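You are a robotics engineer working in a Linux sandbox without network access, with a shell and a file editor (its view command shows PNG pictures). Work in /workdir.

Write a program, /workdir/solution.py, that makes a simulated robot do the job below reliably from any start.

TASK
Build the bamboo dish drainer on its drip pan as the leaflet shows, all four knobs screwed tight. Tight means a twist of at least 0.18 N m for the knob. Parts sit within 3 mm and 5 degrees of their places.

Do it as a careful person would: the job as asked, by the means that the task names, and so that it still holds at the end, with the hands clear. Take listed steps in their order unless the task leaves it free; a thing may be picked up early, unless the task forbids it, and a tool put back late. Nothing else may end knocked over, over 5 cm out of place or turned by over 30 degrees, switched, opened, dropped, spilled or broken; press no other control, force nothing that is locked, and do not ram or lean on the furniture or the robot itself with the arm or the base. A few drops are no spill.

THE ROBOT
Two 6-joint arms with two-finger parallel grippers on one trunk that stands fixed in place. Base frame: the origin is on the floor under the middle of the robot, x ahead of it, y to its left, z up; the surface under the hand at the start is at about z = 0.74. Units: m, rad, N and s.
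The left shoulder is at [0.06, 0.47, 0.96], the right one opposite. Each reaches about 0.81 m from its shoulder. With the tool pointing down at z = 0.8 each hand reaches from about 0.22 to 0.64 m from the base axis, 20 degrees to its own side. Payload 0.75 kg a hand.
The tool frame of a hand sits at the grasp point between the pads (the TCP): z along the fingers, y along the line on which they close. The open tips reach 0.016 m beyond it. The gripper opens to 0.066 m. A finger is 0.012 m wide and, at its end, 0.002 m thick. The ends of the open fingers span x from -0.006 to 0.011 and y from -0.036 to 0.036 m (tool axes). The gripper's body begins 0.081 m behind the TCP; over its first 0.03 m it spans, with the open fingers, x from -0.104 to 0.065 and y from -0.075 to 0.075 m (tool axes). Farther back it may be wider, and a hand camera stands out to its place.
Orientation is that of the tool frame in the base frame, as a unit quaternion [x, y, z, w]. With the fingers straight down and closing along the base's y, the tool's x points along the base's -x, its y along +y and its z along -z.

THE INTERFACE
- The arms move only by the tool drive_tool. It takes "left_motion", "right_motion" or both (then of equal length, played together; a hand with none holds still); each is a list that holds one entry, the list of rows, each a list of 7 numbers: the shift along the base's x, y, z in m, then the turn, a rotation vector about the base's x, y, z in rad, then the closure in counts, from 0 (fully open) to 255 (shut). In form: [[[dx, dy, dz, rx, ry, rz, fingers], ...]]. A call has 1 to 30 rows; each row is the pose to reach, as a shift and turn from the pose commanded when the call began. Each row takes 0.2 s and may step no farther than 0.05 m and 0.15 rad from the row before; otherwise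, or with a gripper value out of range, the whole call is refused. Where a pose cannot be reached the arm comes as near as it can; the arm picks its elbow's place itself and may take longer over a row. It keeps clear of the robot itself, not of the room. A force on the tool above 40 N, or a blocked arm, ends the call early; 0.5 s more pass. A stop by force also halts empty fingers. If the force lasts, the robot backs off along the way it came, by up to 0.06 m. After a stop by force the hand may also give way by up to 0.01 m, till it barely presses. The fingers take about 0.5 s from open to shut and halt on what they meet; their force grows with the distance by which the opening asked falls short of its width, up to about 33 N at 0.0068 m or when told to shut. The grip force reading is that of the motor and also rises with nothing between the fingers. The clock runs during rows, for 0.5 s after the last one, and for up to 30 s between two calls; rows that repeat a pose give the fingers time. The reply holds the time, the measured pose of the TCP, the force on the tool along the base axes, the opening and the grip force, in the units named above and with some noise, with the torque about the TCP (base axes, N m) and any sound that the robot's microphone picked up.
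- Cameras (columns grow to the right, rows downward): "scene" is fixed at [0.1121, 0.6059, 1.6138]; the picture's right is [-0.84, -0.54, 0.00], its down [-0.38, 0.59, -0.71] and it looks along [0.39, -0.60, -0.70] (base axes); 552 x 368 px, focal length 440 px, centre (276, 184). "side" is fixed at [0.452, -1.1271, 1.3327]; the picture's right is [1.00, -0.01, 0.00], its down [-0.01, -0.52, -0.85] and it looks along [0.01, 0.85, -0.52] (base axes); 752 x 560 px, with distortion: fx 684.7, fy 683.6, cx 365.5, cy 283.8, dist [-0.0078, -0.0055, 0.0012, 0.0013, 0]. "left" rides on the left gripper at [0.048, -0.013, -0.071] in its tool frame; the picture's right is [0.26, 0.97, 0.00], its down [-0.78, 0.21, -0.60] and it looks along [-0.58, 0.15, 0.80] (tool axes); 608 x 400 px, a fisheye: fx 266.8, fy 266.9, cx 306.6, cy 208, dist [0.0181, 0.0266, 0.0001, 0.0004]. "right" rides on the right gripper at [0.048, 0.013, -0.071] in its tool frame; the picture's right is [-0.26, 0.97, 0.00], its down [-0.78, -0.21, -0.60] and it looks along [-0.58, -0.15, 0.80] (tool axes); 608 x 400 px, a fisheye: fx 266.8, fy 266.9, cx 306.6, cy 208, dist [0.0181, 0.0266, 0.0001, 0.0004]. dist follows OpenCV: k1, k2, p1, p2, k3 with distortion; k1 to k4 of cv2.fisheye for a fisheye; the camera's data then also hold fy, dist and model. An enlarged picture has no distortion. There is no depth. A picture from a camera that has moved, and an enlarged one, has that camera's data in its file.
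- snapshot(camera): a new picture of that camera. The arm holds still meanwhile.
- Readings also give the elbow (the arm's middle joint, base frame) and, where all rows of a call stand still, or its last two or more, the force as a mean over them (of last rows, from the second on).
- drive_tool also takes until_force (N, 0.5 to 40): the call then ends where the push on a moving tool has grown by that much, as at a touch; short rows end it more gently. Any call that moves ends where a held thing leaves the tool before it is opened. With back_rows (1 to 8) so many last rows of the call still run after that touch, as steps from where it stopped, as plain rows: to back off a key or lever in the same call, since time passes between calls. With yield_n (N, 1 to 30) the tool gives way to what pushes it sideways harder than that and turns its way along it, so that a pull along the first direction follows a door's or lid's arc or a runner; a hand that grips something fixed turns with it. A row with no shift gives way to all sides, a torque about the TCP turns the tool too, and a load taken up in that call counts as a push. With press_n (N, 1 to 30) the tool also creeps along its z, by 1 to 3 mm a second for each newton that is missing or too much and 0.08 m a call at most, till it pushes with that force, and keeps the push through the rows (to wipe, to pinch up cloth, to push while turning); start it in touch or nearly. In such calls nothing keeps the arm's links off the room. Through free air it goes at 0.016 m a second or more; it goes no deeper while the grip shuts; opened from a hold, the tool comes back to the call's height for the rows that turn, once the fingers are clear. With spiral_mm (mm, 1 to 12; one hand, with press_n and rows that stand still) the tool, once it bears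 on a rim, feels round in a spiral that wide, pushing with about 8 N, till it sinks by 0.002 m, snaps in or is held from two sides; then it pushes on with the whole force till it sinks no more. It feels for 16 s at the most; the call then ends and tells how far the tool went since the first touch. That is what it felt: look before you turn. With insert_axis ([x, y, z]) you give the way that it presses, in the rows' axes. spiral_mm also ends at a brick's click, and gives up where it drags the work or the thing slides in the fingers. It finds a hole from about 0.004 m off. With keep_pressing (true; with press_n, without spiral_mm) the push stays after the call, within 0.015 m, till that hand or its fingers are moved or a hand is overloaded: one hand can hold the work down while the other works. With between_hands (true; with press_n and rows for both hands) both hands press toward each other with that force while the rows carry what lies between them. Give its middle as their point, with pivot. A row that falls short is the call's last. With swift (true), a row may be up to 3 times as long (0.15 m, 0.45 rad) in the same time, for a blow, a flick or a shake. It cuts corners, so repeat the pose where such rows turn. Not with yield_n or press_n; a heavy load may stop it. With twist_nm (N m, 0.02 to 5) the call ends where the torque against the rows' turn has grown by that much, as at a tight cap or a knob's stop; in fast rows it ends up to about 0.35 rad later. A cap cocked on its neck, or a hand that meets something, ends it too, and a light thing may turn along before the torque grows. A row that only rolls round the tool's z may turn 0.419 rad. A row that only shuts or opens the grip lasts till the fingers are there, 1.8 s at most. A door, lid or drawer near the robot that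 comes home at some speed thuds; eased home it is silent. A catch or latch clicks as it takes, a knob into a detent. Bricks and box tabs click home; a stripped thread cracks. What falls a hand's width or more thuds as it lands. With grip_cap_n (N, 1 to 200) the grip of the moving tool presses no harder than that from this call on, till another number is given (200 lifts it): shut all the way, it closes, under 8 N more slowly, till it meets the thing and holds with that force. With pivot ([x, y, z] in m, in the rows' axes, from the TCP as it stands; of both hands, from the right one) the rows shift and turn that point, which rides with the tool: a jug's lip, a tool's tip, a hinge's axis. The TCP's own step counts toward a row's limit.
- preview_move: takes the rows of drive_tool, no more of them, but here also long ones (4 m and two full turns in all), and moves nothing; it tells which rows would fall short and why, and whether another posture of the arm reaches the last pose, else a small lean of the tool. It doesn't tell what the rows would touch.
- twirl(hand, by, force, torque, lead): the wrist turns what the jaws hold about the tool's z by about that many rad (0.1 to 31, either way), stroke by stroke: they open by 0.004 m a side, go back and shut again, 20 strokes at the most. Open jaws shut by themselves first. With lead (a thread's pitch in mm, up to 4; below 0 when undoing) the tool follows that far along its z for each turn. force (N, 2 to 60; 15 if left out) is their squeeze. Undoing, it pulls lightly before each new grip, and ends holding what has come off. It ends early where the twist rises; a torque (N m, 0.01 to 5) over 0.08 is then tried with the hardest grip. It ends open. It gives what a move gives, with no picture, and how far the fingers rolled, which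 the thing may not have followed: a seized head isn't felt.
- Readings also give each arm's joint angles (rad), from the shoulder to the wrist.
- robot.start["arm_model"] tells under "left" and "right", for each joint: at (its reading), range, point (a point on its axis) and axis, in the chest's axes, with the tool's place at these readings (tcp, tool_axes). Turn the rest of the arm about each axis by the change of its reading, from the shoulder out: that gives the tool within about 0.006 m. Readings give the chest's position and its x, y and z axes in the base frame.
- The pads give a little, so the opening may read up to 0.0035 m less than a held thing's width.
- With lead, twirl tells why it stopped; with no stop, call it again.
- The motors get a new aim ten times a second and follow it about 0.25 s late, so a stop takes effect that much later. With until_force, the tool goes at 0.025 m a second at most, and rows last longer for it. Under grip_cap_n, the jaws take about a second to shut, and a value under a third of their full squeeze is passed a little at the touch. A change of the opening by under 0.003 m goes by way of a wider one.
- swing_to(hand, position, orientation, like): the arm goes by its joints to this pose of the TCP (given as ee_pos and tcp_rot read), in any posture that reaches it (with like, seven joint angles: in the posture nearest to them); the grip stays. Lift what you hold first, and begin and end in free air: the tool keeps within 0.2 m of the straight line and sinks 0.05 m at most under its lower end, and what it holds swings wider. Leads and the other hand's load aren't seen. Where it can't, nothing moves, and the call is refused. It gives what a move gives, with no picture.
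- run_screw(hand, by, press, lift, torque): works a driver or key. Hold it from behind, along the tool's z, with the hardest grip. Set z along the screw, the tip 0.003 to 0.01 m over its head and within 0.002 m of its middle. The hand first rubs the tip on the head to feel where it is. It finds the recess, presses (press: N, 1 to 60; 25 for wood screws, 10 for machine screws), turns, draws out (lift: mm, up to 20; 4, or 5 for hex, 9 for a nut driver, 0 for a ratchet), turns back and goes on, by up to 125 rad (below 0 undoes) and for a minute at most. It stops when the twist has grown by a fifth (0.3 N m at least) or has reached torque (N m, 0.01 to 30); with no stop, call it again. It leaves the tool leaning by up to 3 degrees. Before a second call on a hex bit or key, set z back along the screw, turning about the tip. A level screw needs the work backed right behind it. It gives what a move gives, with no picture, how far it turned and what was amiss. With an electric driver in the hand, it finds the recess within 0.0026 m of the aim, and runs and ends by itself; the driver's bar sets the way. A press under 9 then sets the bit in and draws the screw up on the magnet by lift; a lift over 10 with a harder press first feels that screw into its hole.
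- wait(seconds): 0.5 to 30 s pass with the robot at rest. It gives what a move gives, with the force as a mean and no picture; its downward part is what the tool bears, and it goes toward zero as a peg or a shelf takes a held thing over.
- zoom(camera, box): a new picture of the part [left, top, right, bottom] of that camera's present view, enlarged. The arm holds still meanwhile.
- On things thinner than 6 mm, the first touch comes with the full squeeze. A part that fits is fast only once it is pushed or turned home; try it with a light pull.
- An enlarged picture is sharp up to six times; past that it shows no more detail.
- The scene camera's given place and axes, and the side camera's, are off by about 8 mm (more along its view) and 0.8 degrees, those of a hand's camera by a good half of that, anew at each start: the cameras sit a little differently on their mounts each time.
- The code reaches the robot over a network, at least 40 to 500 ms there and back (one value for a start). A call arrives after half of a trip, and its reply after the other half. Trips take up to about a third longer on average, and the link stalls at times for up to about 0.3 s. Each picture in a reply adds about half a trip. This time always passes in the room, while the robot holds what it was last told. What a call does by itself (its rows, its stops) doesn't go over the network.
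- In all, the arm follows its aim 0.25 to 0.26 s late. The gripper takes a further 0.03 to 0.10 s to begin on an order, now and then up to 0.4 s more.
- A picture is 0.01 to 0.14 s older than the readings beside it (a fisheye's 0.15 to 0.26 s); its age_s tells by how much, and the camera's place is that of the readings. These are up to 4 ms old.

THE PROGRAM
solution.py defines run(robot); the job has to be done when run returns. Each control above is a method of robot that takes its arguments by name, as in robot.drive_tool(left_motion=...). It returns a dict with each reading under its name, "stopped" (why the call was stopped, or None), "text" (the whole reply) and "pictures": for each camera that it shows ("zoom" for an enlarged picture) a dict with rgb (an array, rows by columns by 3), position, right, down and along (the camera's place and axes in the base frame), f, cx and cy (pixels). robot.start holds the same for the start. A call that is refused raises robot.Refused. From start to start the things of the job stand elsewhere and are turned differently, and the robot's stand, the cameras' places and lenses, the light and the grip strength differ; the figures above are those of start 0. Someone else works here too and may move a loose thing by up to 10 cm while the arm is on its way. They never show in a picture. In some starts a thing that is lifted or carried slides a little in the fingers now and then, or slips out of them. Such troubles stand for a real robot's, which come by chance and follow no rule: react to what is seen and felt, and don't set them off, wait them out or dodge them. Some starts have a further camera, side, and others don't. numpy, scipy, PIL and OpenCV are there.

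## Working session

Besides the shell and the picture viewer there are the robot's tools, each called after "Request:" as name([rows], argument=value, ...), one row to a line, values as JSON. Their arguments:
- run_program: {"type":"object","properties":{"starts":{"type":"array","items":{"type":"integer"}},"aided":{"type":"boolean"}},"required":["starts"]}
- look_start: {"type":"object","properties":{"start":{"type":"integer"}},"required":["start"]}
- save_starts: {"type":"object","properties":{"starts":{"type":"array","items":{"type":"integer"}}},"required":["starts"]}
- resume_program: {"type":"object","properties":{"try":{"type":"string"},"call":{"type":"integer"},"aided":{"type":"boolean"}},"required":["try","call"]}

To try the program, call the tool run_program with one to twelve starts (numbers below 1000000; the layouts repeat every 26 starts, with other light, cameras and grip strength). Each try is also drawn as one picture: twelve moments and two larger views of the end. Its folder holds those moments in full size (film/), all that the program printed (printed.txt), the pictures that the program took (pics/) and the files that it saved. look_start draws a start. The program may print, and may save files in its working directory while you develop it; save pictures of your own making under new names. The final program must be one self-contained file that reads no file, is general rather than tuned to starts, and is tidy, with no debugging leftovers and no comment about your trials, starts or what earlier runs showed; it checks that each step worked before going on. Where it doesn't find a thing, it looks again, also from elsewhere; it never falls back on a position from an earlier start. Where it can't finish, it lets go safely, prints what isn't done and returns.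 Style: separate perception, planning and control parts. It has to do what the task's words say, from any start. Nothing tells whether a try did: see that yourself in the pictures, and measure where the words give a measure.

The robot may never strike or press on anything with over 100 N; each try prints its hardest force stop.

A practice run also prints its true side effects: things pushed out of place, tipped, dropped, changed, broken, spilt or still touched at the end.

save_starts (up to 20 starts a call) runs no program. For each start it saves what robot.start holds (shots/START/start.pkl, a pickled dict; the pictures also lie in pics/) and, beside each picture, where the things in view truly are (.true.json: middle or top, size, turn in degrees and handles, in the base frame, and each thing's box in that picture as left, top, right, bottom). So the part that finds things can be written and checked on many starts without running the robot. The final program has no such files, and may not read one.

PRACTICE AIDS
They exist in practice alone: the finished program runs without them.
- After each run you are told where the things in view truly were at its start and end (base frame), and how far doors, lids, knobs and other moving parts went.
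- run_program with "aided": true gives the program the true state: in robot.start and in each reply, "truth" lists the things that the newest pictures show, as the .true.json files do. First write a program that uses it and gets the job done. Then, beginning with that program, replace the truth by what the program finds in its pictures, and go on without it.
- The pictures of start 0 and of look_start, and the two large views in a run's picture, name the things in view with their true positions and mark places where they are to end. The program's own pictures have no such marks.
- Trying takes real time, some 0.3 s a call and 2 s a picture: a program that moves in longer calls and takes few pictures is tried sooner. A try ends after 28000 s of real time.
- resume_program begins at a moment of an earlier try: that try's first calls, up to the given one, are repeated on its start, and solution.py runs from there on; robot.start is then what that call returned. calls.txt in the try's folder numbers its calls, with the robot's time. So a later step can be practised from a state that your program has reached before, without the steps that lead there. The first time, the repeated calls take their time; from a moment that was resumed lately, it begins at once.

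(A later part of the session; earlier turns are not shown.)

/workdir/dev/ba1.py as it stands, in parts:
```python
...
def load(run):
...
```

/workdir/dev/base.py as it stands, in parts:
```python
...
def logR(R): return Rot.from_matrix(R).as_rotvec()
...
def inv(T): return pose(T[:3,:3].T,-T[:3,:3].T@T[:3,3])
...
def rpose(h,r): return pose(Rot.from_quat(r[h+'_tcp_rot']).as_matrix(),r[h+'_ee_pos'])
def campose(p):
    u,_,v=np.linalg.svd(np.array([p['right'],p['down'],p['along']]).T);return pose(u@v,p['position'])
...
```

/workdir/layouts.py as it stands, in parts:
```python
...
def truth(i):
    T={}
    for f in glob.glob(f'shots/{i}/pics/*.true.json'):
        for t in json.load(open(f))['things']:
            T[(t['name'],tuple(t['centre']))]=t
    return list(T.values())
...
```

View /workdir/start0/pics/000_scene.png

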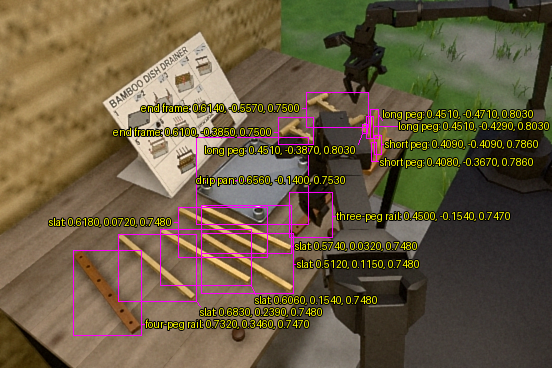

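```bash
cd /workdir; ls pics runs/001_start0 runs/001_start0/pics runs/007_start0/pics | head -120; cat layouts.py; cat mont.py
```

```text
pics:
m1.png
m2.png

runs/001_start0:
calls.txt
film
film.png
pics
printed.txt
solution.py
z_above.png
z_frame.png
z_leaf.png
z_leaf1.png
z_leaf2.png
z_leaf3.png
z_leaf4.png
z_pan.png
z_pegs.png

runs/001_start0/pics:
000_left.json
000_left.png
000_right.json
000_right.png
000_scene.json
000_scene.png
000_side.json
000_side.png
001_zoom.json
001_zoom.png
002_zoom.json
002_zoom.png
003_zoom.json
003_zoom.png
004_zoom.json
004_zoom.png
005_zoom.json
005_zoom.png
006_zoom.json
006_zoom.png
007_zoom.json
007_zoom.png
008_zoom.json
008_zoom.png
010_zoom.json
010_zoom.png

runs/007_start0/pics:
000_left.json
000_left.png
000_right.json
000_right.png
000_scene.json
000_scene.png
000_side.json
000_side.png
003_zoom.json
003_zoom.png
004_zoom.json
004_zoom.png
008_zoom.json
008_zoom.png
009_zoom.json
009_zoom.png
010_zoom.json
010_zoom.png
014_zoom.json
014_zoom.png
017_zoom.json
017_zoom.png
018_zoom.json
018_zoom.png
021_zoom.json
021_zoom.png
022_zoom.json
022_zoom.png
023_zoom.json
023_zoom.png
027_zoom.json
027_zoom.png
028_zoom.json
028_zoom.png
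import json,glob,sys,numpy as np,cv2
from mont import montage
def truth(i):
    T={}
    for f in glob.glob(f'shots/{i}/pics/*.true.json'):
        for t in json.load(open(f))['things']:
            T[(t['name'],tuple(t['centre']))]=t
    return list(T.values())
if __name__=='__main__':
    ims=[];ids=[int(a) for a in sys.argv[1:]]
    for i in ids:
        im=np.full((380,560,3),255,np.uint8)
        P=lambda x,y:(int(280-y*360),int(370-x*360))
        for s in (.47,-.47):
            cv2.circle(im,P(.06,s),4,(0,0,0),-1)
            for r in (.6,.7): cv2.circle(im,P(.06,s),int(r*360),(180,180,180),1)
        for t in truth(i):
            c=np.array(t['centre'][:2]);a=np.radians(t['yaw']);sz=t['size']
            l,w=(sz[2],sz[1]) if t['tilt']>45 else sz[:2]
            u=np.array([np.cos(a),np.sin(a)]);v=np.array([-u[1],u[0]])
            pts=np.array([P(*(c+u*l/2*p+v*w/2*q)) for p,q in((1,1),(1,-1),(-1,-1),(-1,1))])
            col={'slat':(200,150,0),'four-peg rail':(255,0,0),'three-peg rail':(0,0,255)}.get(t['name'],(0,120,0))
            cv2.polylines(im,[pts],True,col,1)
            if t['name']=='end frame': cv2.line(im,P(*c),P(*(c+u*.08)),col,1)
            if t['name'] in('drip pan','end frame') : print(i,t['name'],t['centre'],t['yaw'],t['size'],end=' | ')
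        print(sorted(set((t['name'],tuple(t['size'])) for t in truth(i) if t['name'] not in ('drip pan','end frame','slat','four-peg rail','three-peg rail','long peg','short peg'))))
        ims.append(im)
    montage(ims,3,'pics/m1.png',1,ids)
import sys
from PIL import Image, ImageDraw
def montage(ims, cols, out, scale=1.0, labels=None):
    ims=[Image.open(i).convert('RGB') if isinstance(i,str) else (i if isinstance(i,Image.Image) else Image.fromarray(i)) for i in ims]
    w=max(i.width for i in ims); h=max(i.height for i in ims)
    rows=(len(ims)+cols-1)//cols
    m=Image.new('RGB',(w*cols,h*rows))
    for k,i in enumerate(ims):
        m.paste(i,((k%cols)*w,(k//cols)*h))
        if labels: ImageDraw.Draw(m).text(((k%cols)*w+3,(k//cols)*h+3),str(labels[k]),fill=(0,255,255))
    if scale!=1: m=m.resize((int(m.width*scale),int(m.height*scale)),Image.LANCZOS)
    m.save(out)
if __name__=='__main__':
    import os
    montage(sys.argv[4:],int(sys.argv[2]),sys.argv[1],float(sys.argv[3]),[os.path.basename(a) for a in sys.argv[4:]])
```

View /workdir/start0/pics/000_side.png

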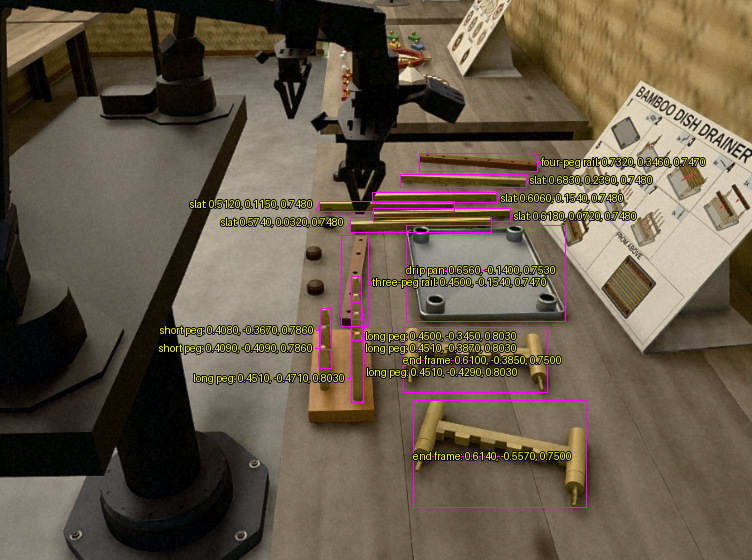

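```bash
cd /workdir; python3 layouts.py 0 1 2 3 4 5 6 7 8 9 10 11 >/dev/null; cp pics/m1.png pics/lay1.png; python3 layouts.py 12 13 14 15 16 17 18 19 20 21 22 23 24 25 > /dev/null; cp pics/m1.png pics/lay2.png; python3 mont.py pics/m2.png 3 1 runs/001_start0/z_leaf.png runs/001_start0/z_leaf1.png runs/001_start0/z_leaf2.png runs/001_start0/z_leaf3.png runs/001_start0/z_leaf4.png runs/001_start0/z_above.png
```

```text
(no output)
```

View /workdir/pics/lay1.png

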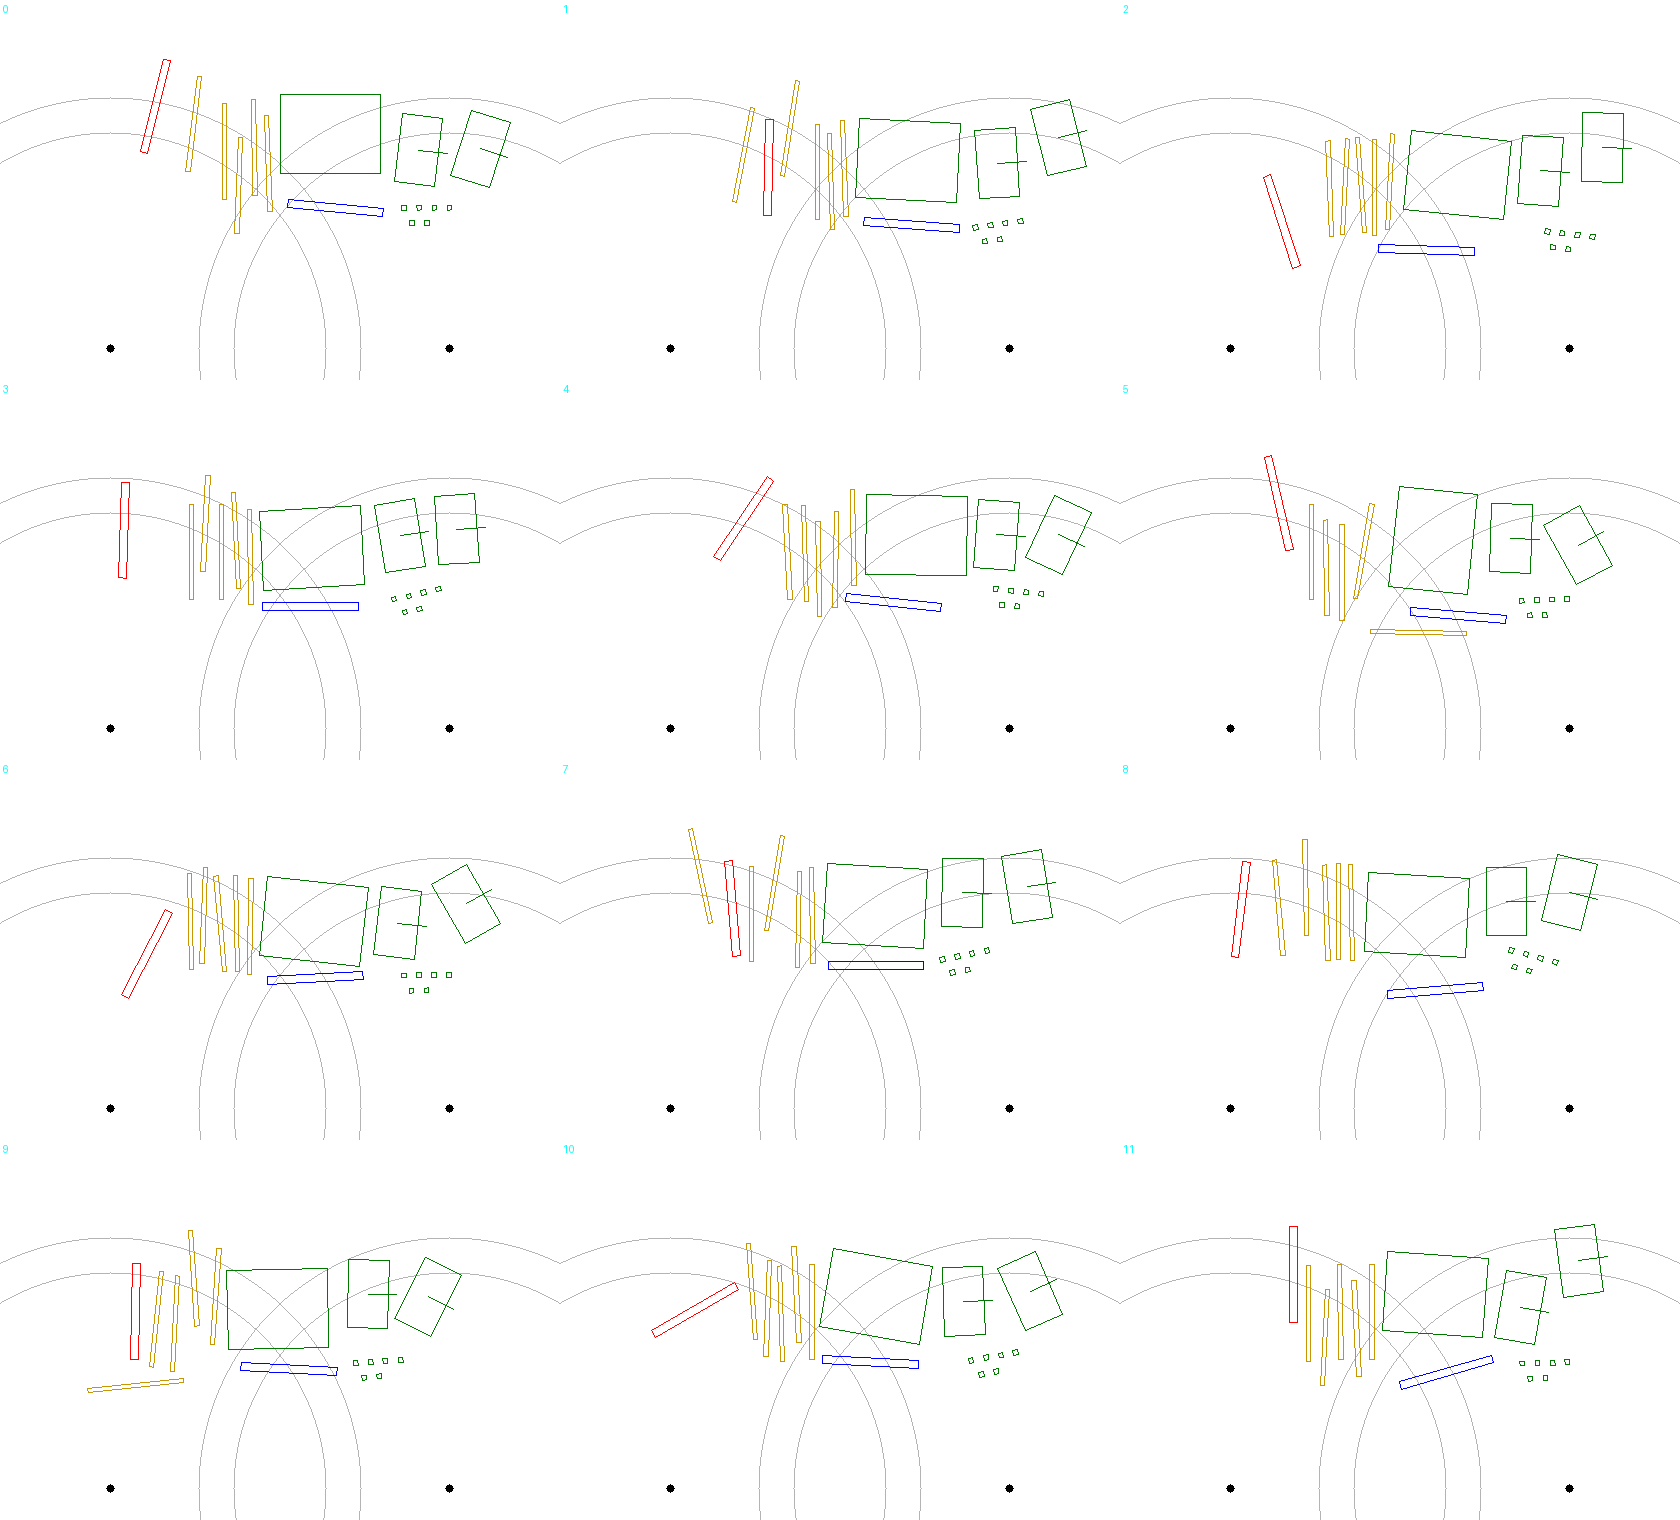

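View /workdir/pics/lay2.png

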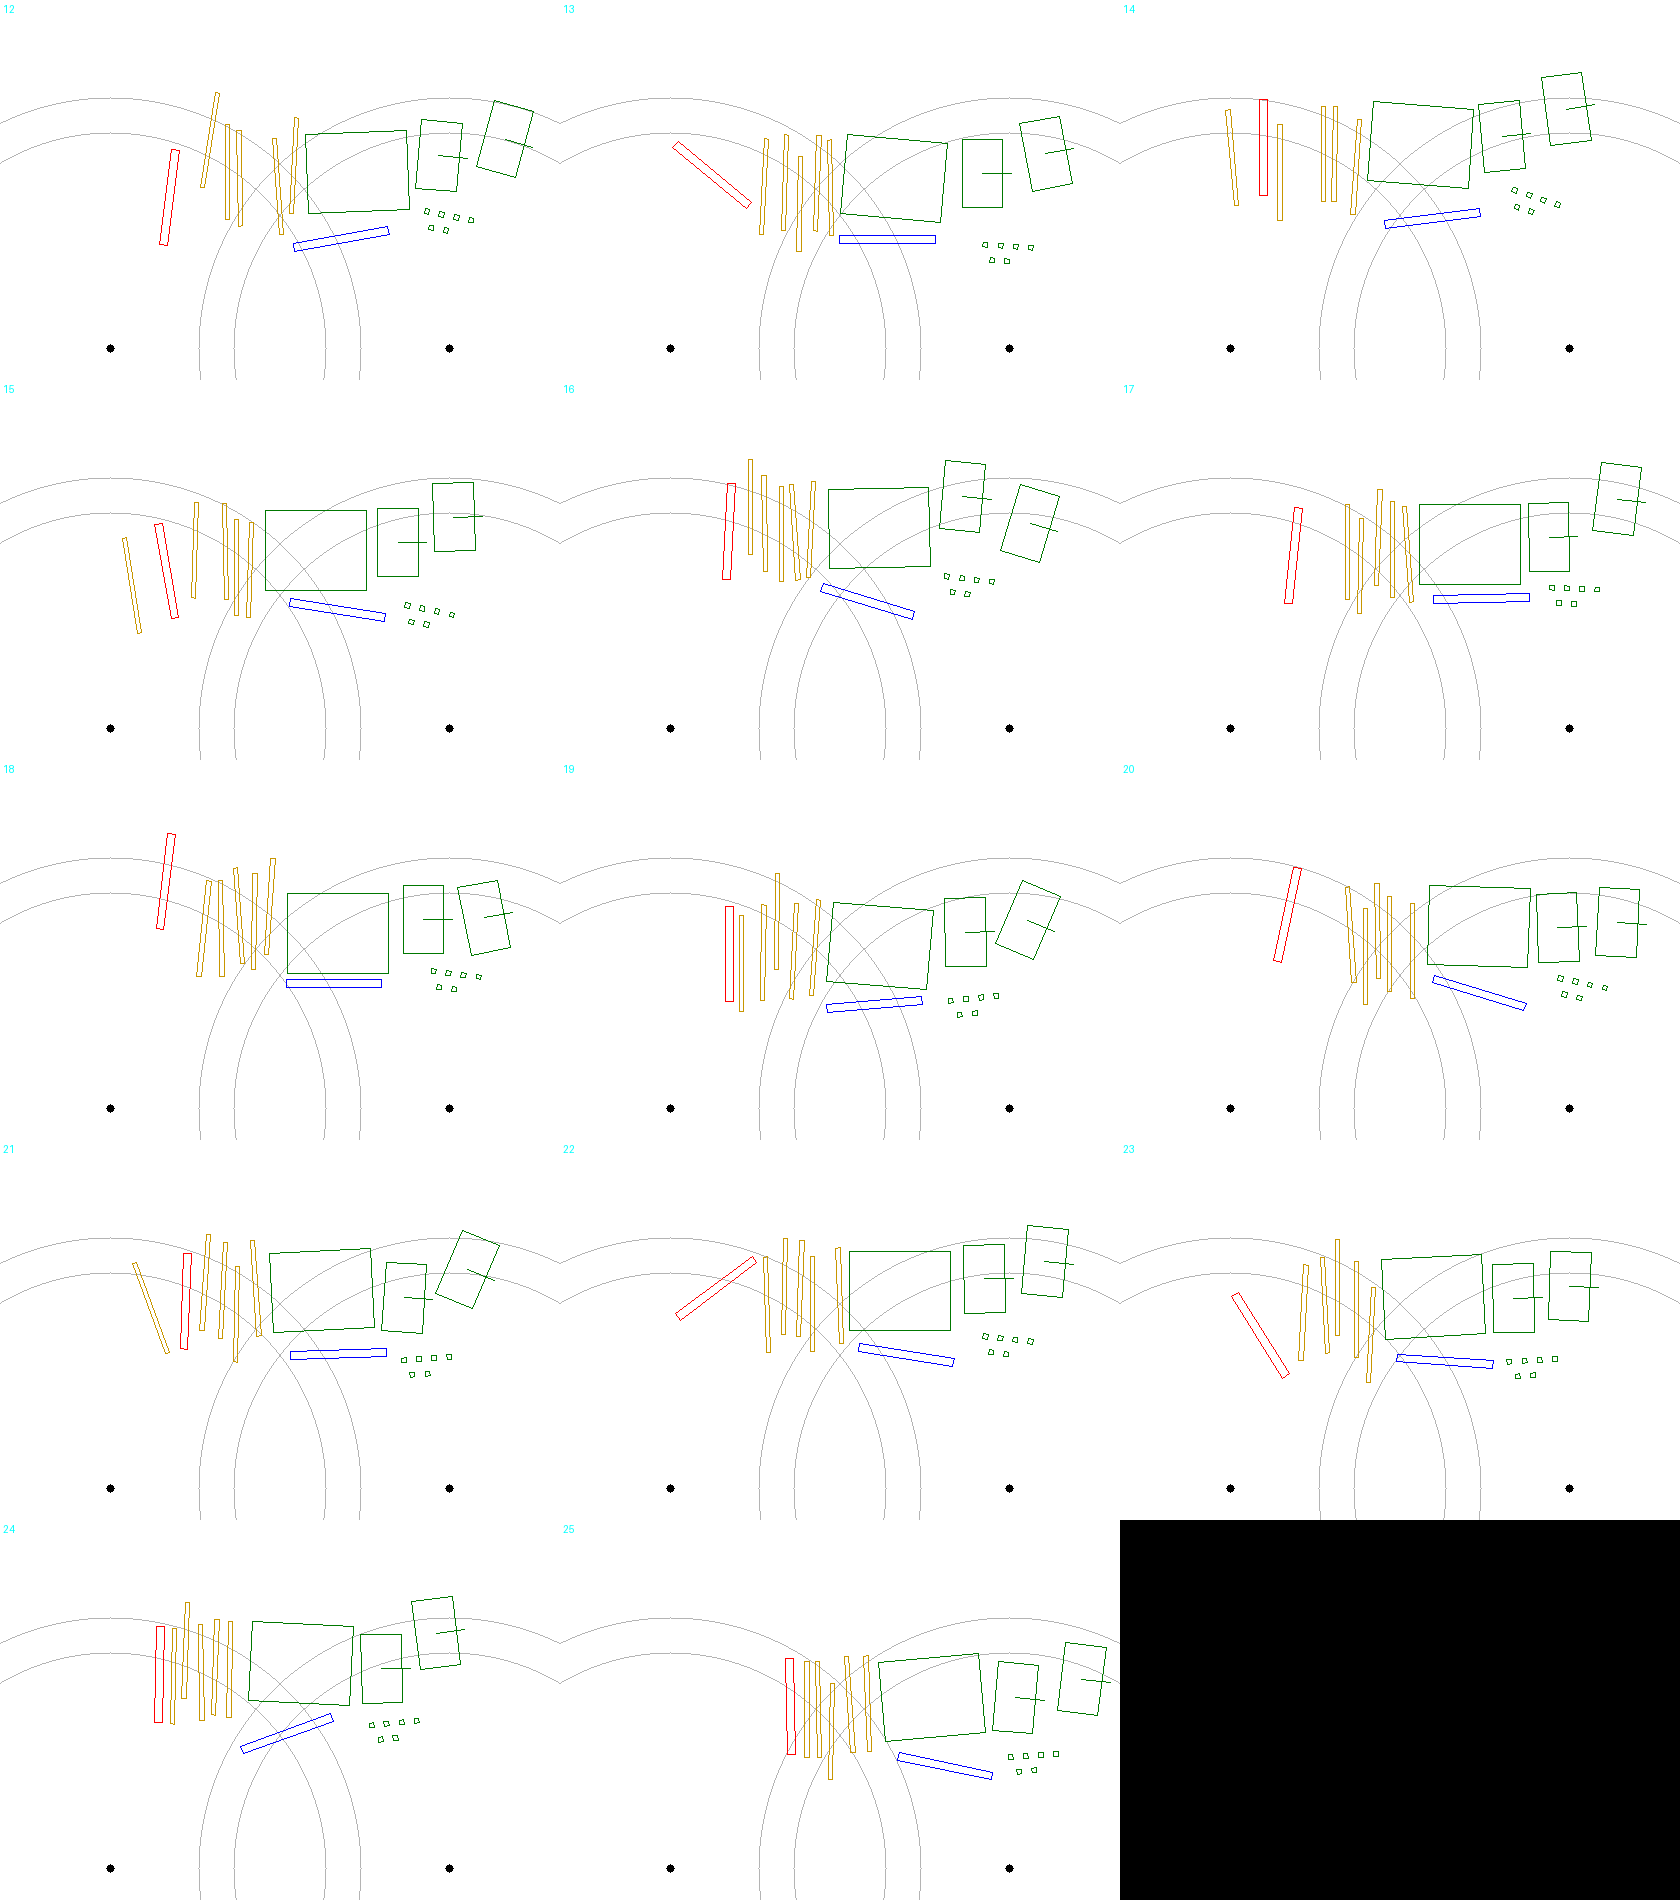

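View /workdir/pics/m2.png

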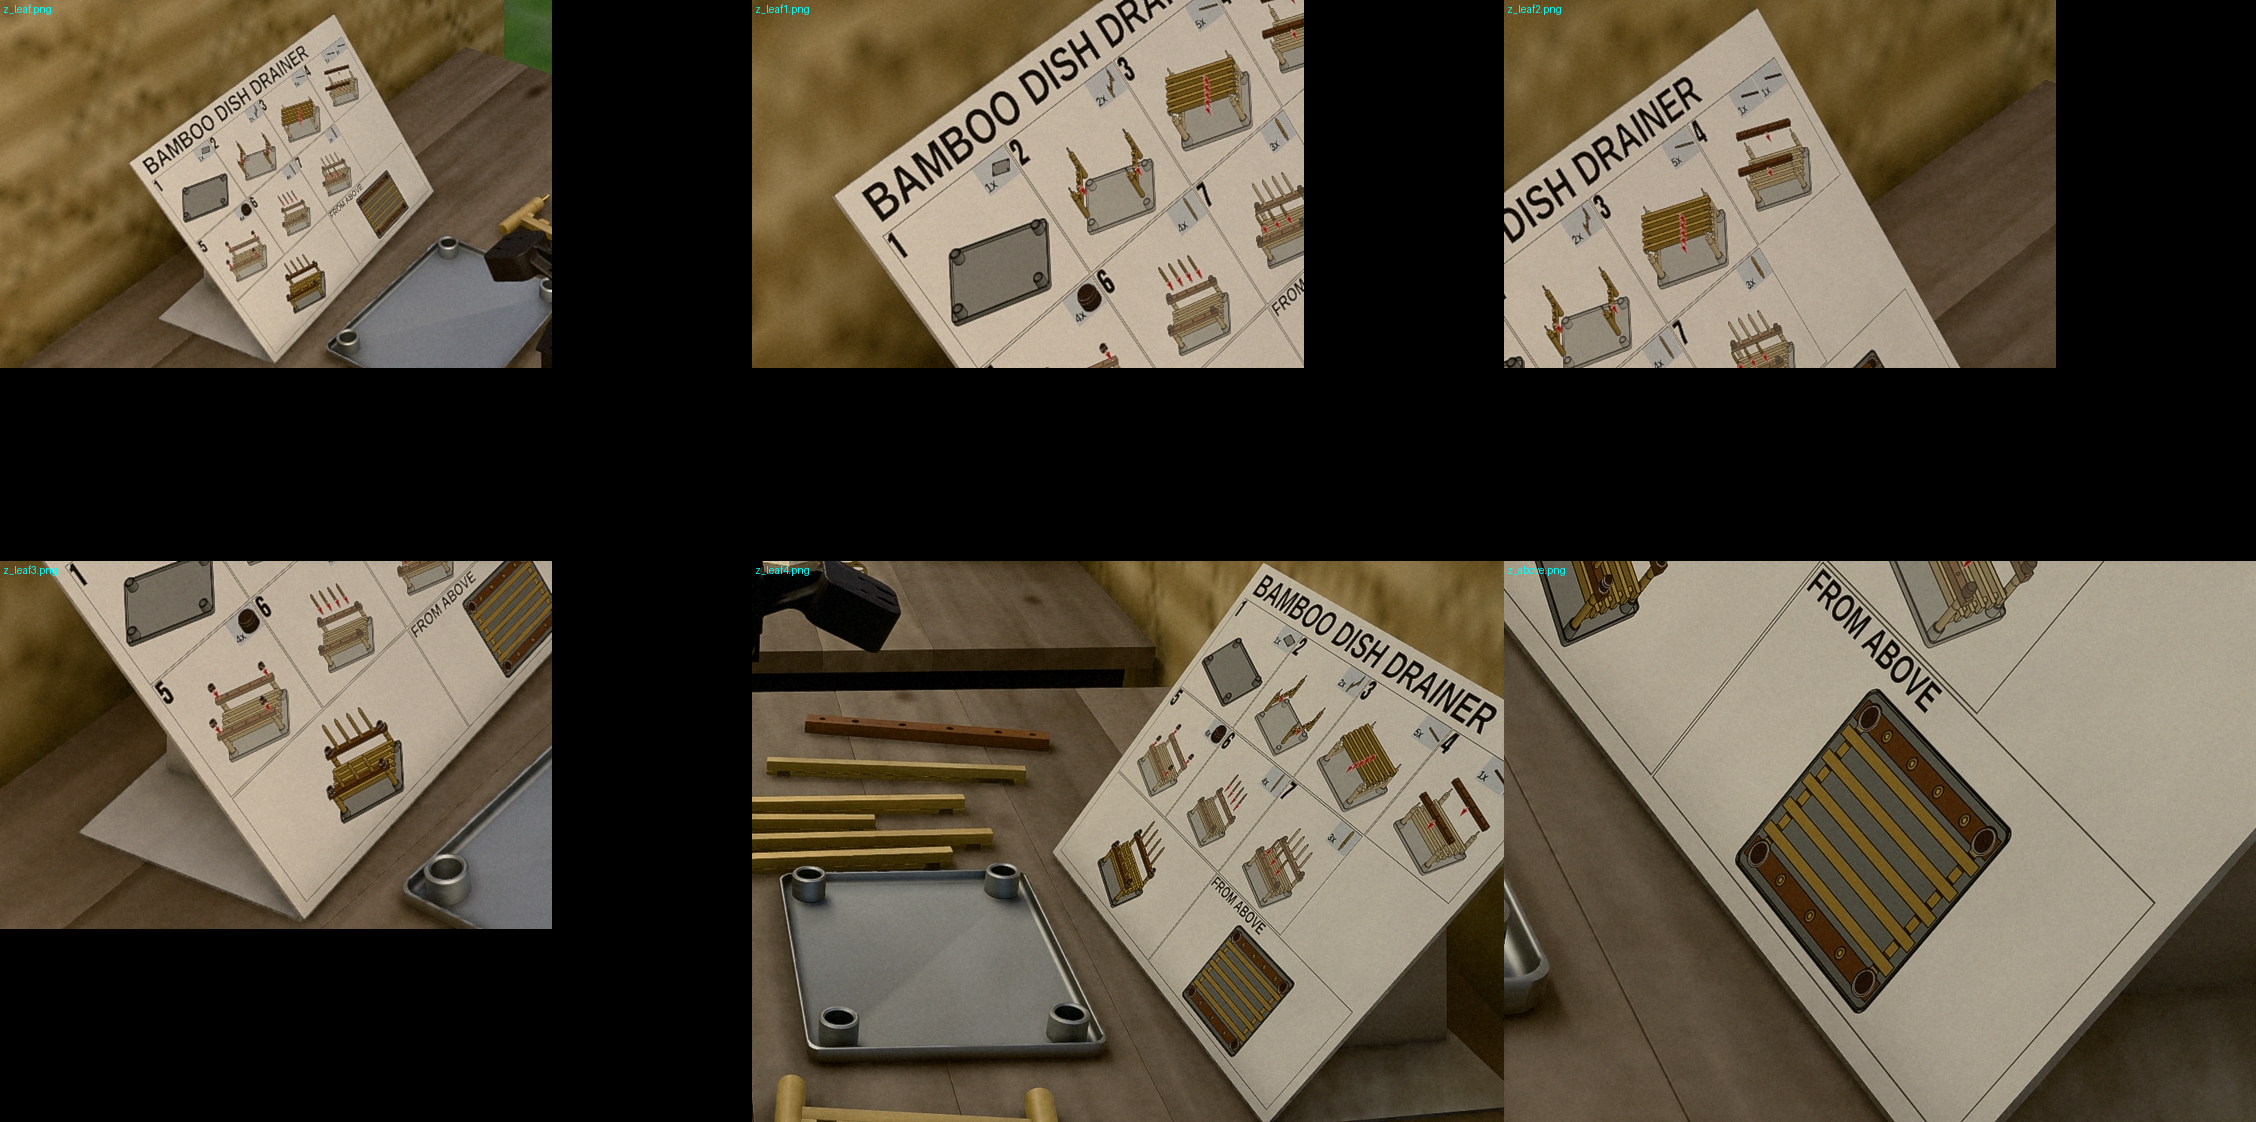

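```bash
cd /workdir; python3 mont.py pics/m1.png 4 0.8 $(ls runs/007_start0/pics/*_zoom.png | head -12); python3 - <<'E'
import pickle,numpy as np,sys
sys.path.insert(0,'dev')
from base import *
from layouts import truth
for i in (0,1,2,5,9,21):
    s=pickle.load(open(f'shots/{i}/start.pkl','rb'))
    M=inv(rpose('right',s))@campose(s['pictures']['right'])
    print(i,s['chest position'],M[:3,3],logR(M[:3,:3]),s['pictures']['right']['f'],[ (t['yaw'],t['foot_top_z']) for t in truth(i) if t['name']=='drip pan'])
print([ [t['yaw'] for t in truth(i) if t['name']=='drip pan'] for i in range(26)])
print(s['arm_model']['right'])
print([k for k in s])
E
cat dev/kin1.py | head -40
```

```text
0 [0.0001, -0.0001, 0.9602] [ 0.0476  0.0127 -0.0707] [-0.4488 -0.5818  1.7603] 266.8 [(-90.0, [0.74, 0.766])]
1 [-0.0, -0.0001, 0.9599] [ 0.048   0.0127 -0.0709] [-0.4459 -0.5841  1.759 ] 266.8 [(-93.0, [0.74, 0.766])]
2 [-0.0001, 0.0, 0.9601] [ 0.048   0.0123 -0.0708] [-0.4506 -0.5826  1.7589] 266.8 [(-96.0, [0.74, 0.766])]
5 [-0.0001, 0.0002, 0.9602] [ 0.048   0.0127 -0.0709] [-0.4475 -0.5794  1.7607] 266.8 [(174.0, [0.74, 0.766])]
9 [-0.0002, -0.0003, 0.9601] [ 0.0478  0.0125 -0.0708] [-0.448  -0.5819  1.7614] 266.8 [(-89.0, [0.74, 0.766])]
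21 [-0.0, -0.0, 0.9599] [ 0.0479  0.0128 -0.0709] [-0.4458 -0.5818  1.7591] 266.8 [(-87.0, [0.74, 0.766])]
[[-90.0], [-93.0], [-96.0], [-87.0], [-91.0], [174.0], [-96.0], [-93.0], [-93.0], [-89.0], [-100.0], [-94.0], [-88.0], [-95.0], [-94.0], [-90.0], [-89.0], [-90.0], [-90.0], [-95.0], [-92.0], [-87.0], [-90.0], [-87.0], [-93.0], [-85.0]]
{'at': [0.70145, 0.09756, 0.0, 1.41913, -0.00052, 1.64096, 0.70424], 'range': [[-3.05433, 3.05433], [-1.81514, 1.22173], [0.0, 0.0], [0.03491, 3.10669], [-3.05433, 3.05433], [-1.8326, 2.19911], [-3.05433, 3.05433]], 'point': [[0.06, -0.47, -0.048], [0.06, -0.47, 0.0], [0.06, -0.47, 0.0], [0.1276, -0.4129, 0.2928], [0.2802, -0.284, 0.3036], [0.3564, -0.2196, 0.309], [0.3552, -0.2207, 0.2042]], 'axis': [[0.0, 0.0, 1.0], [-0.6453, 0.7639, 0.0], [0.0, 0.0, 0.0], [-0.6453, 0.7639, 0.0], [0.7628, 0.6444, 0.054], [-0.6453, 0.7639, -0.0005], [-0.0119, -0.0107, -0.9999]], 'slides': [False, False, False, False, False, False, False], 'tcp': [0.3541, -0.2217, 0.1093], 'tool_axes': [[-0.9999, 0.0037, 0.0111], [0.0035, 0.9999, -0.0108], [-0.0111, -0.0107, -0.9999]]}
['stopped', 'text', 'time', 'left_ee_pos', 'left_tcp_rot', 'left_force', 'left_torque', 'left_finger_gap', 'left_grasp_force', 'left_joint angles', 'left_elbow', 'right_ee_pos', 'right_tcp_rot', 'right_force', 'right_torque', 'right_finger_gap', 'right_grasp_force', 'right_joint angles', 'right_elbow', 'chest position', 'chest axes', 'pictures', 'arm_model']
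from base import *
from scipy.optimize import least_squares
import sys
def grav(h,q):
    T,P,A=chain(h,q);coms=[(P[1]+P[2])/2,(P[2]+P[3])/2,P[3]+T[:3,2]*.08-T[:3,0]*0.0];m=[.8,.73,.6]
    return np.array([sum(A[j]@np.cross(c-P[j],[0,0,-9.81*mm]) for k,(c,mm) in enumerate(zip(coms,m)) if k>=min(j-1,2)) for j in range(6)])
def jac(h,q):
    T,P,A=chain(h,q);return np.vstack([np.cross(A,T[:3,3]-P).T,A.T])
for run in ('runs/005_start0','runs/005_start3','runs/005_start21'):
  F=pickle.load(open(run+'/fit.pkl','rb'))
  for h in('right','left'):
    V=[v for v in F if v['h']==h and v['good']>150 and v['good']>.85*v['tot'] and v['f']<320]
    M=np.mean([inv(v['tcp'])@v['T0'] for v in V],0);M[:3,:3]=Rot.from_matrix(M[:3,:3]).as_matrix()
    for v in V:
        v['Tr']=v['T0']@inv(M);v['qq']=ik(h,v['Tr']);v['g']=grav(h,v['qq']);v['tau']=jac(h,v['qq']).T@np.r_[v['r'][h+'_force'],v['r'][h+'_torque']]
    if h=='right' and run[-1]=='0': print('q diff',np.std([v['qq']-v['q'] for v in V],0),np.mean([v['qq']-v['q'] for v in V],0),M)
    for name,use in (('off',[]),('grav',[12,13,14,15]),('grav+base',list(range(12,21))),('all',list(range(12,27)))):
        ix=list(range(11))+use
        def res(y):
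            x=np.zeros(27);x[ix]=y;o=[]
            for v in V:
                dq=np.r_[x[:5],0]+np.r_[0,x[12:16],0]*v['g']+x[21:27]*v['tau']
                T=pose(rv([x[19],x[20],0]),x[16:19]+SH[h]-rv([x[19],x[20],0])@SH[h])@fk(h,v['qq']+dq)@pose(rv(x[5:8]),x[8:11]);Tt=v['T']@inv(M)
                o.append(np.r_[(Tt[:3,3]-T[:3,3])*1000,np.degrees(logR(Tt[:3,:3]@T[:3,:3].T))*4])
            return np.r_[np.ravel(o),y*3]
        s=least_squares(res,np.zeros(len(ix)),loss='soft_l1');r=s.fun[:6*len(V)].reshape(-1,6)/[1,1,1,4,4,4]
        print(run[-7:],h,len(V),name,'rms',r.std(0).round(2))
        if name in('grav','all'): print('      ',(s.x*1000).round(1))
```

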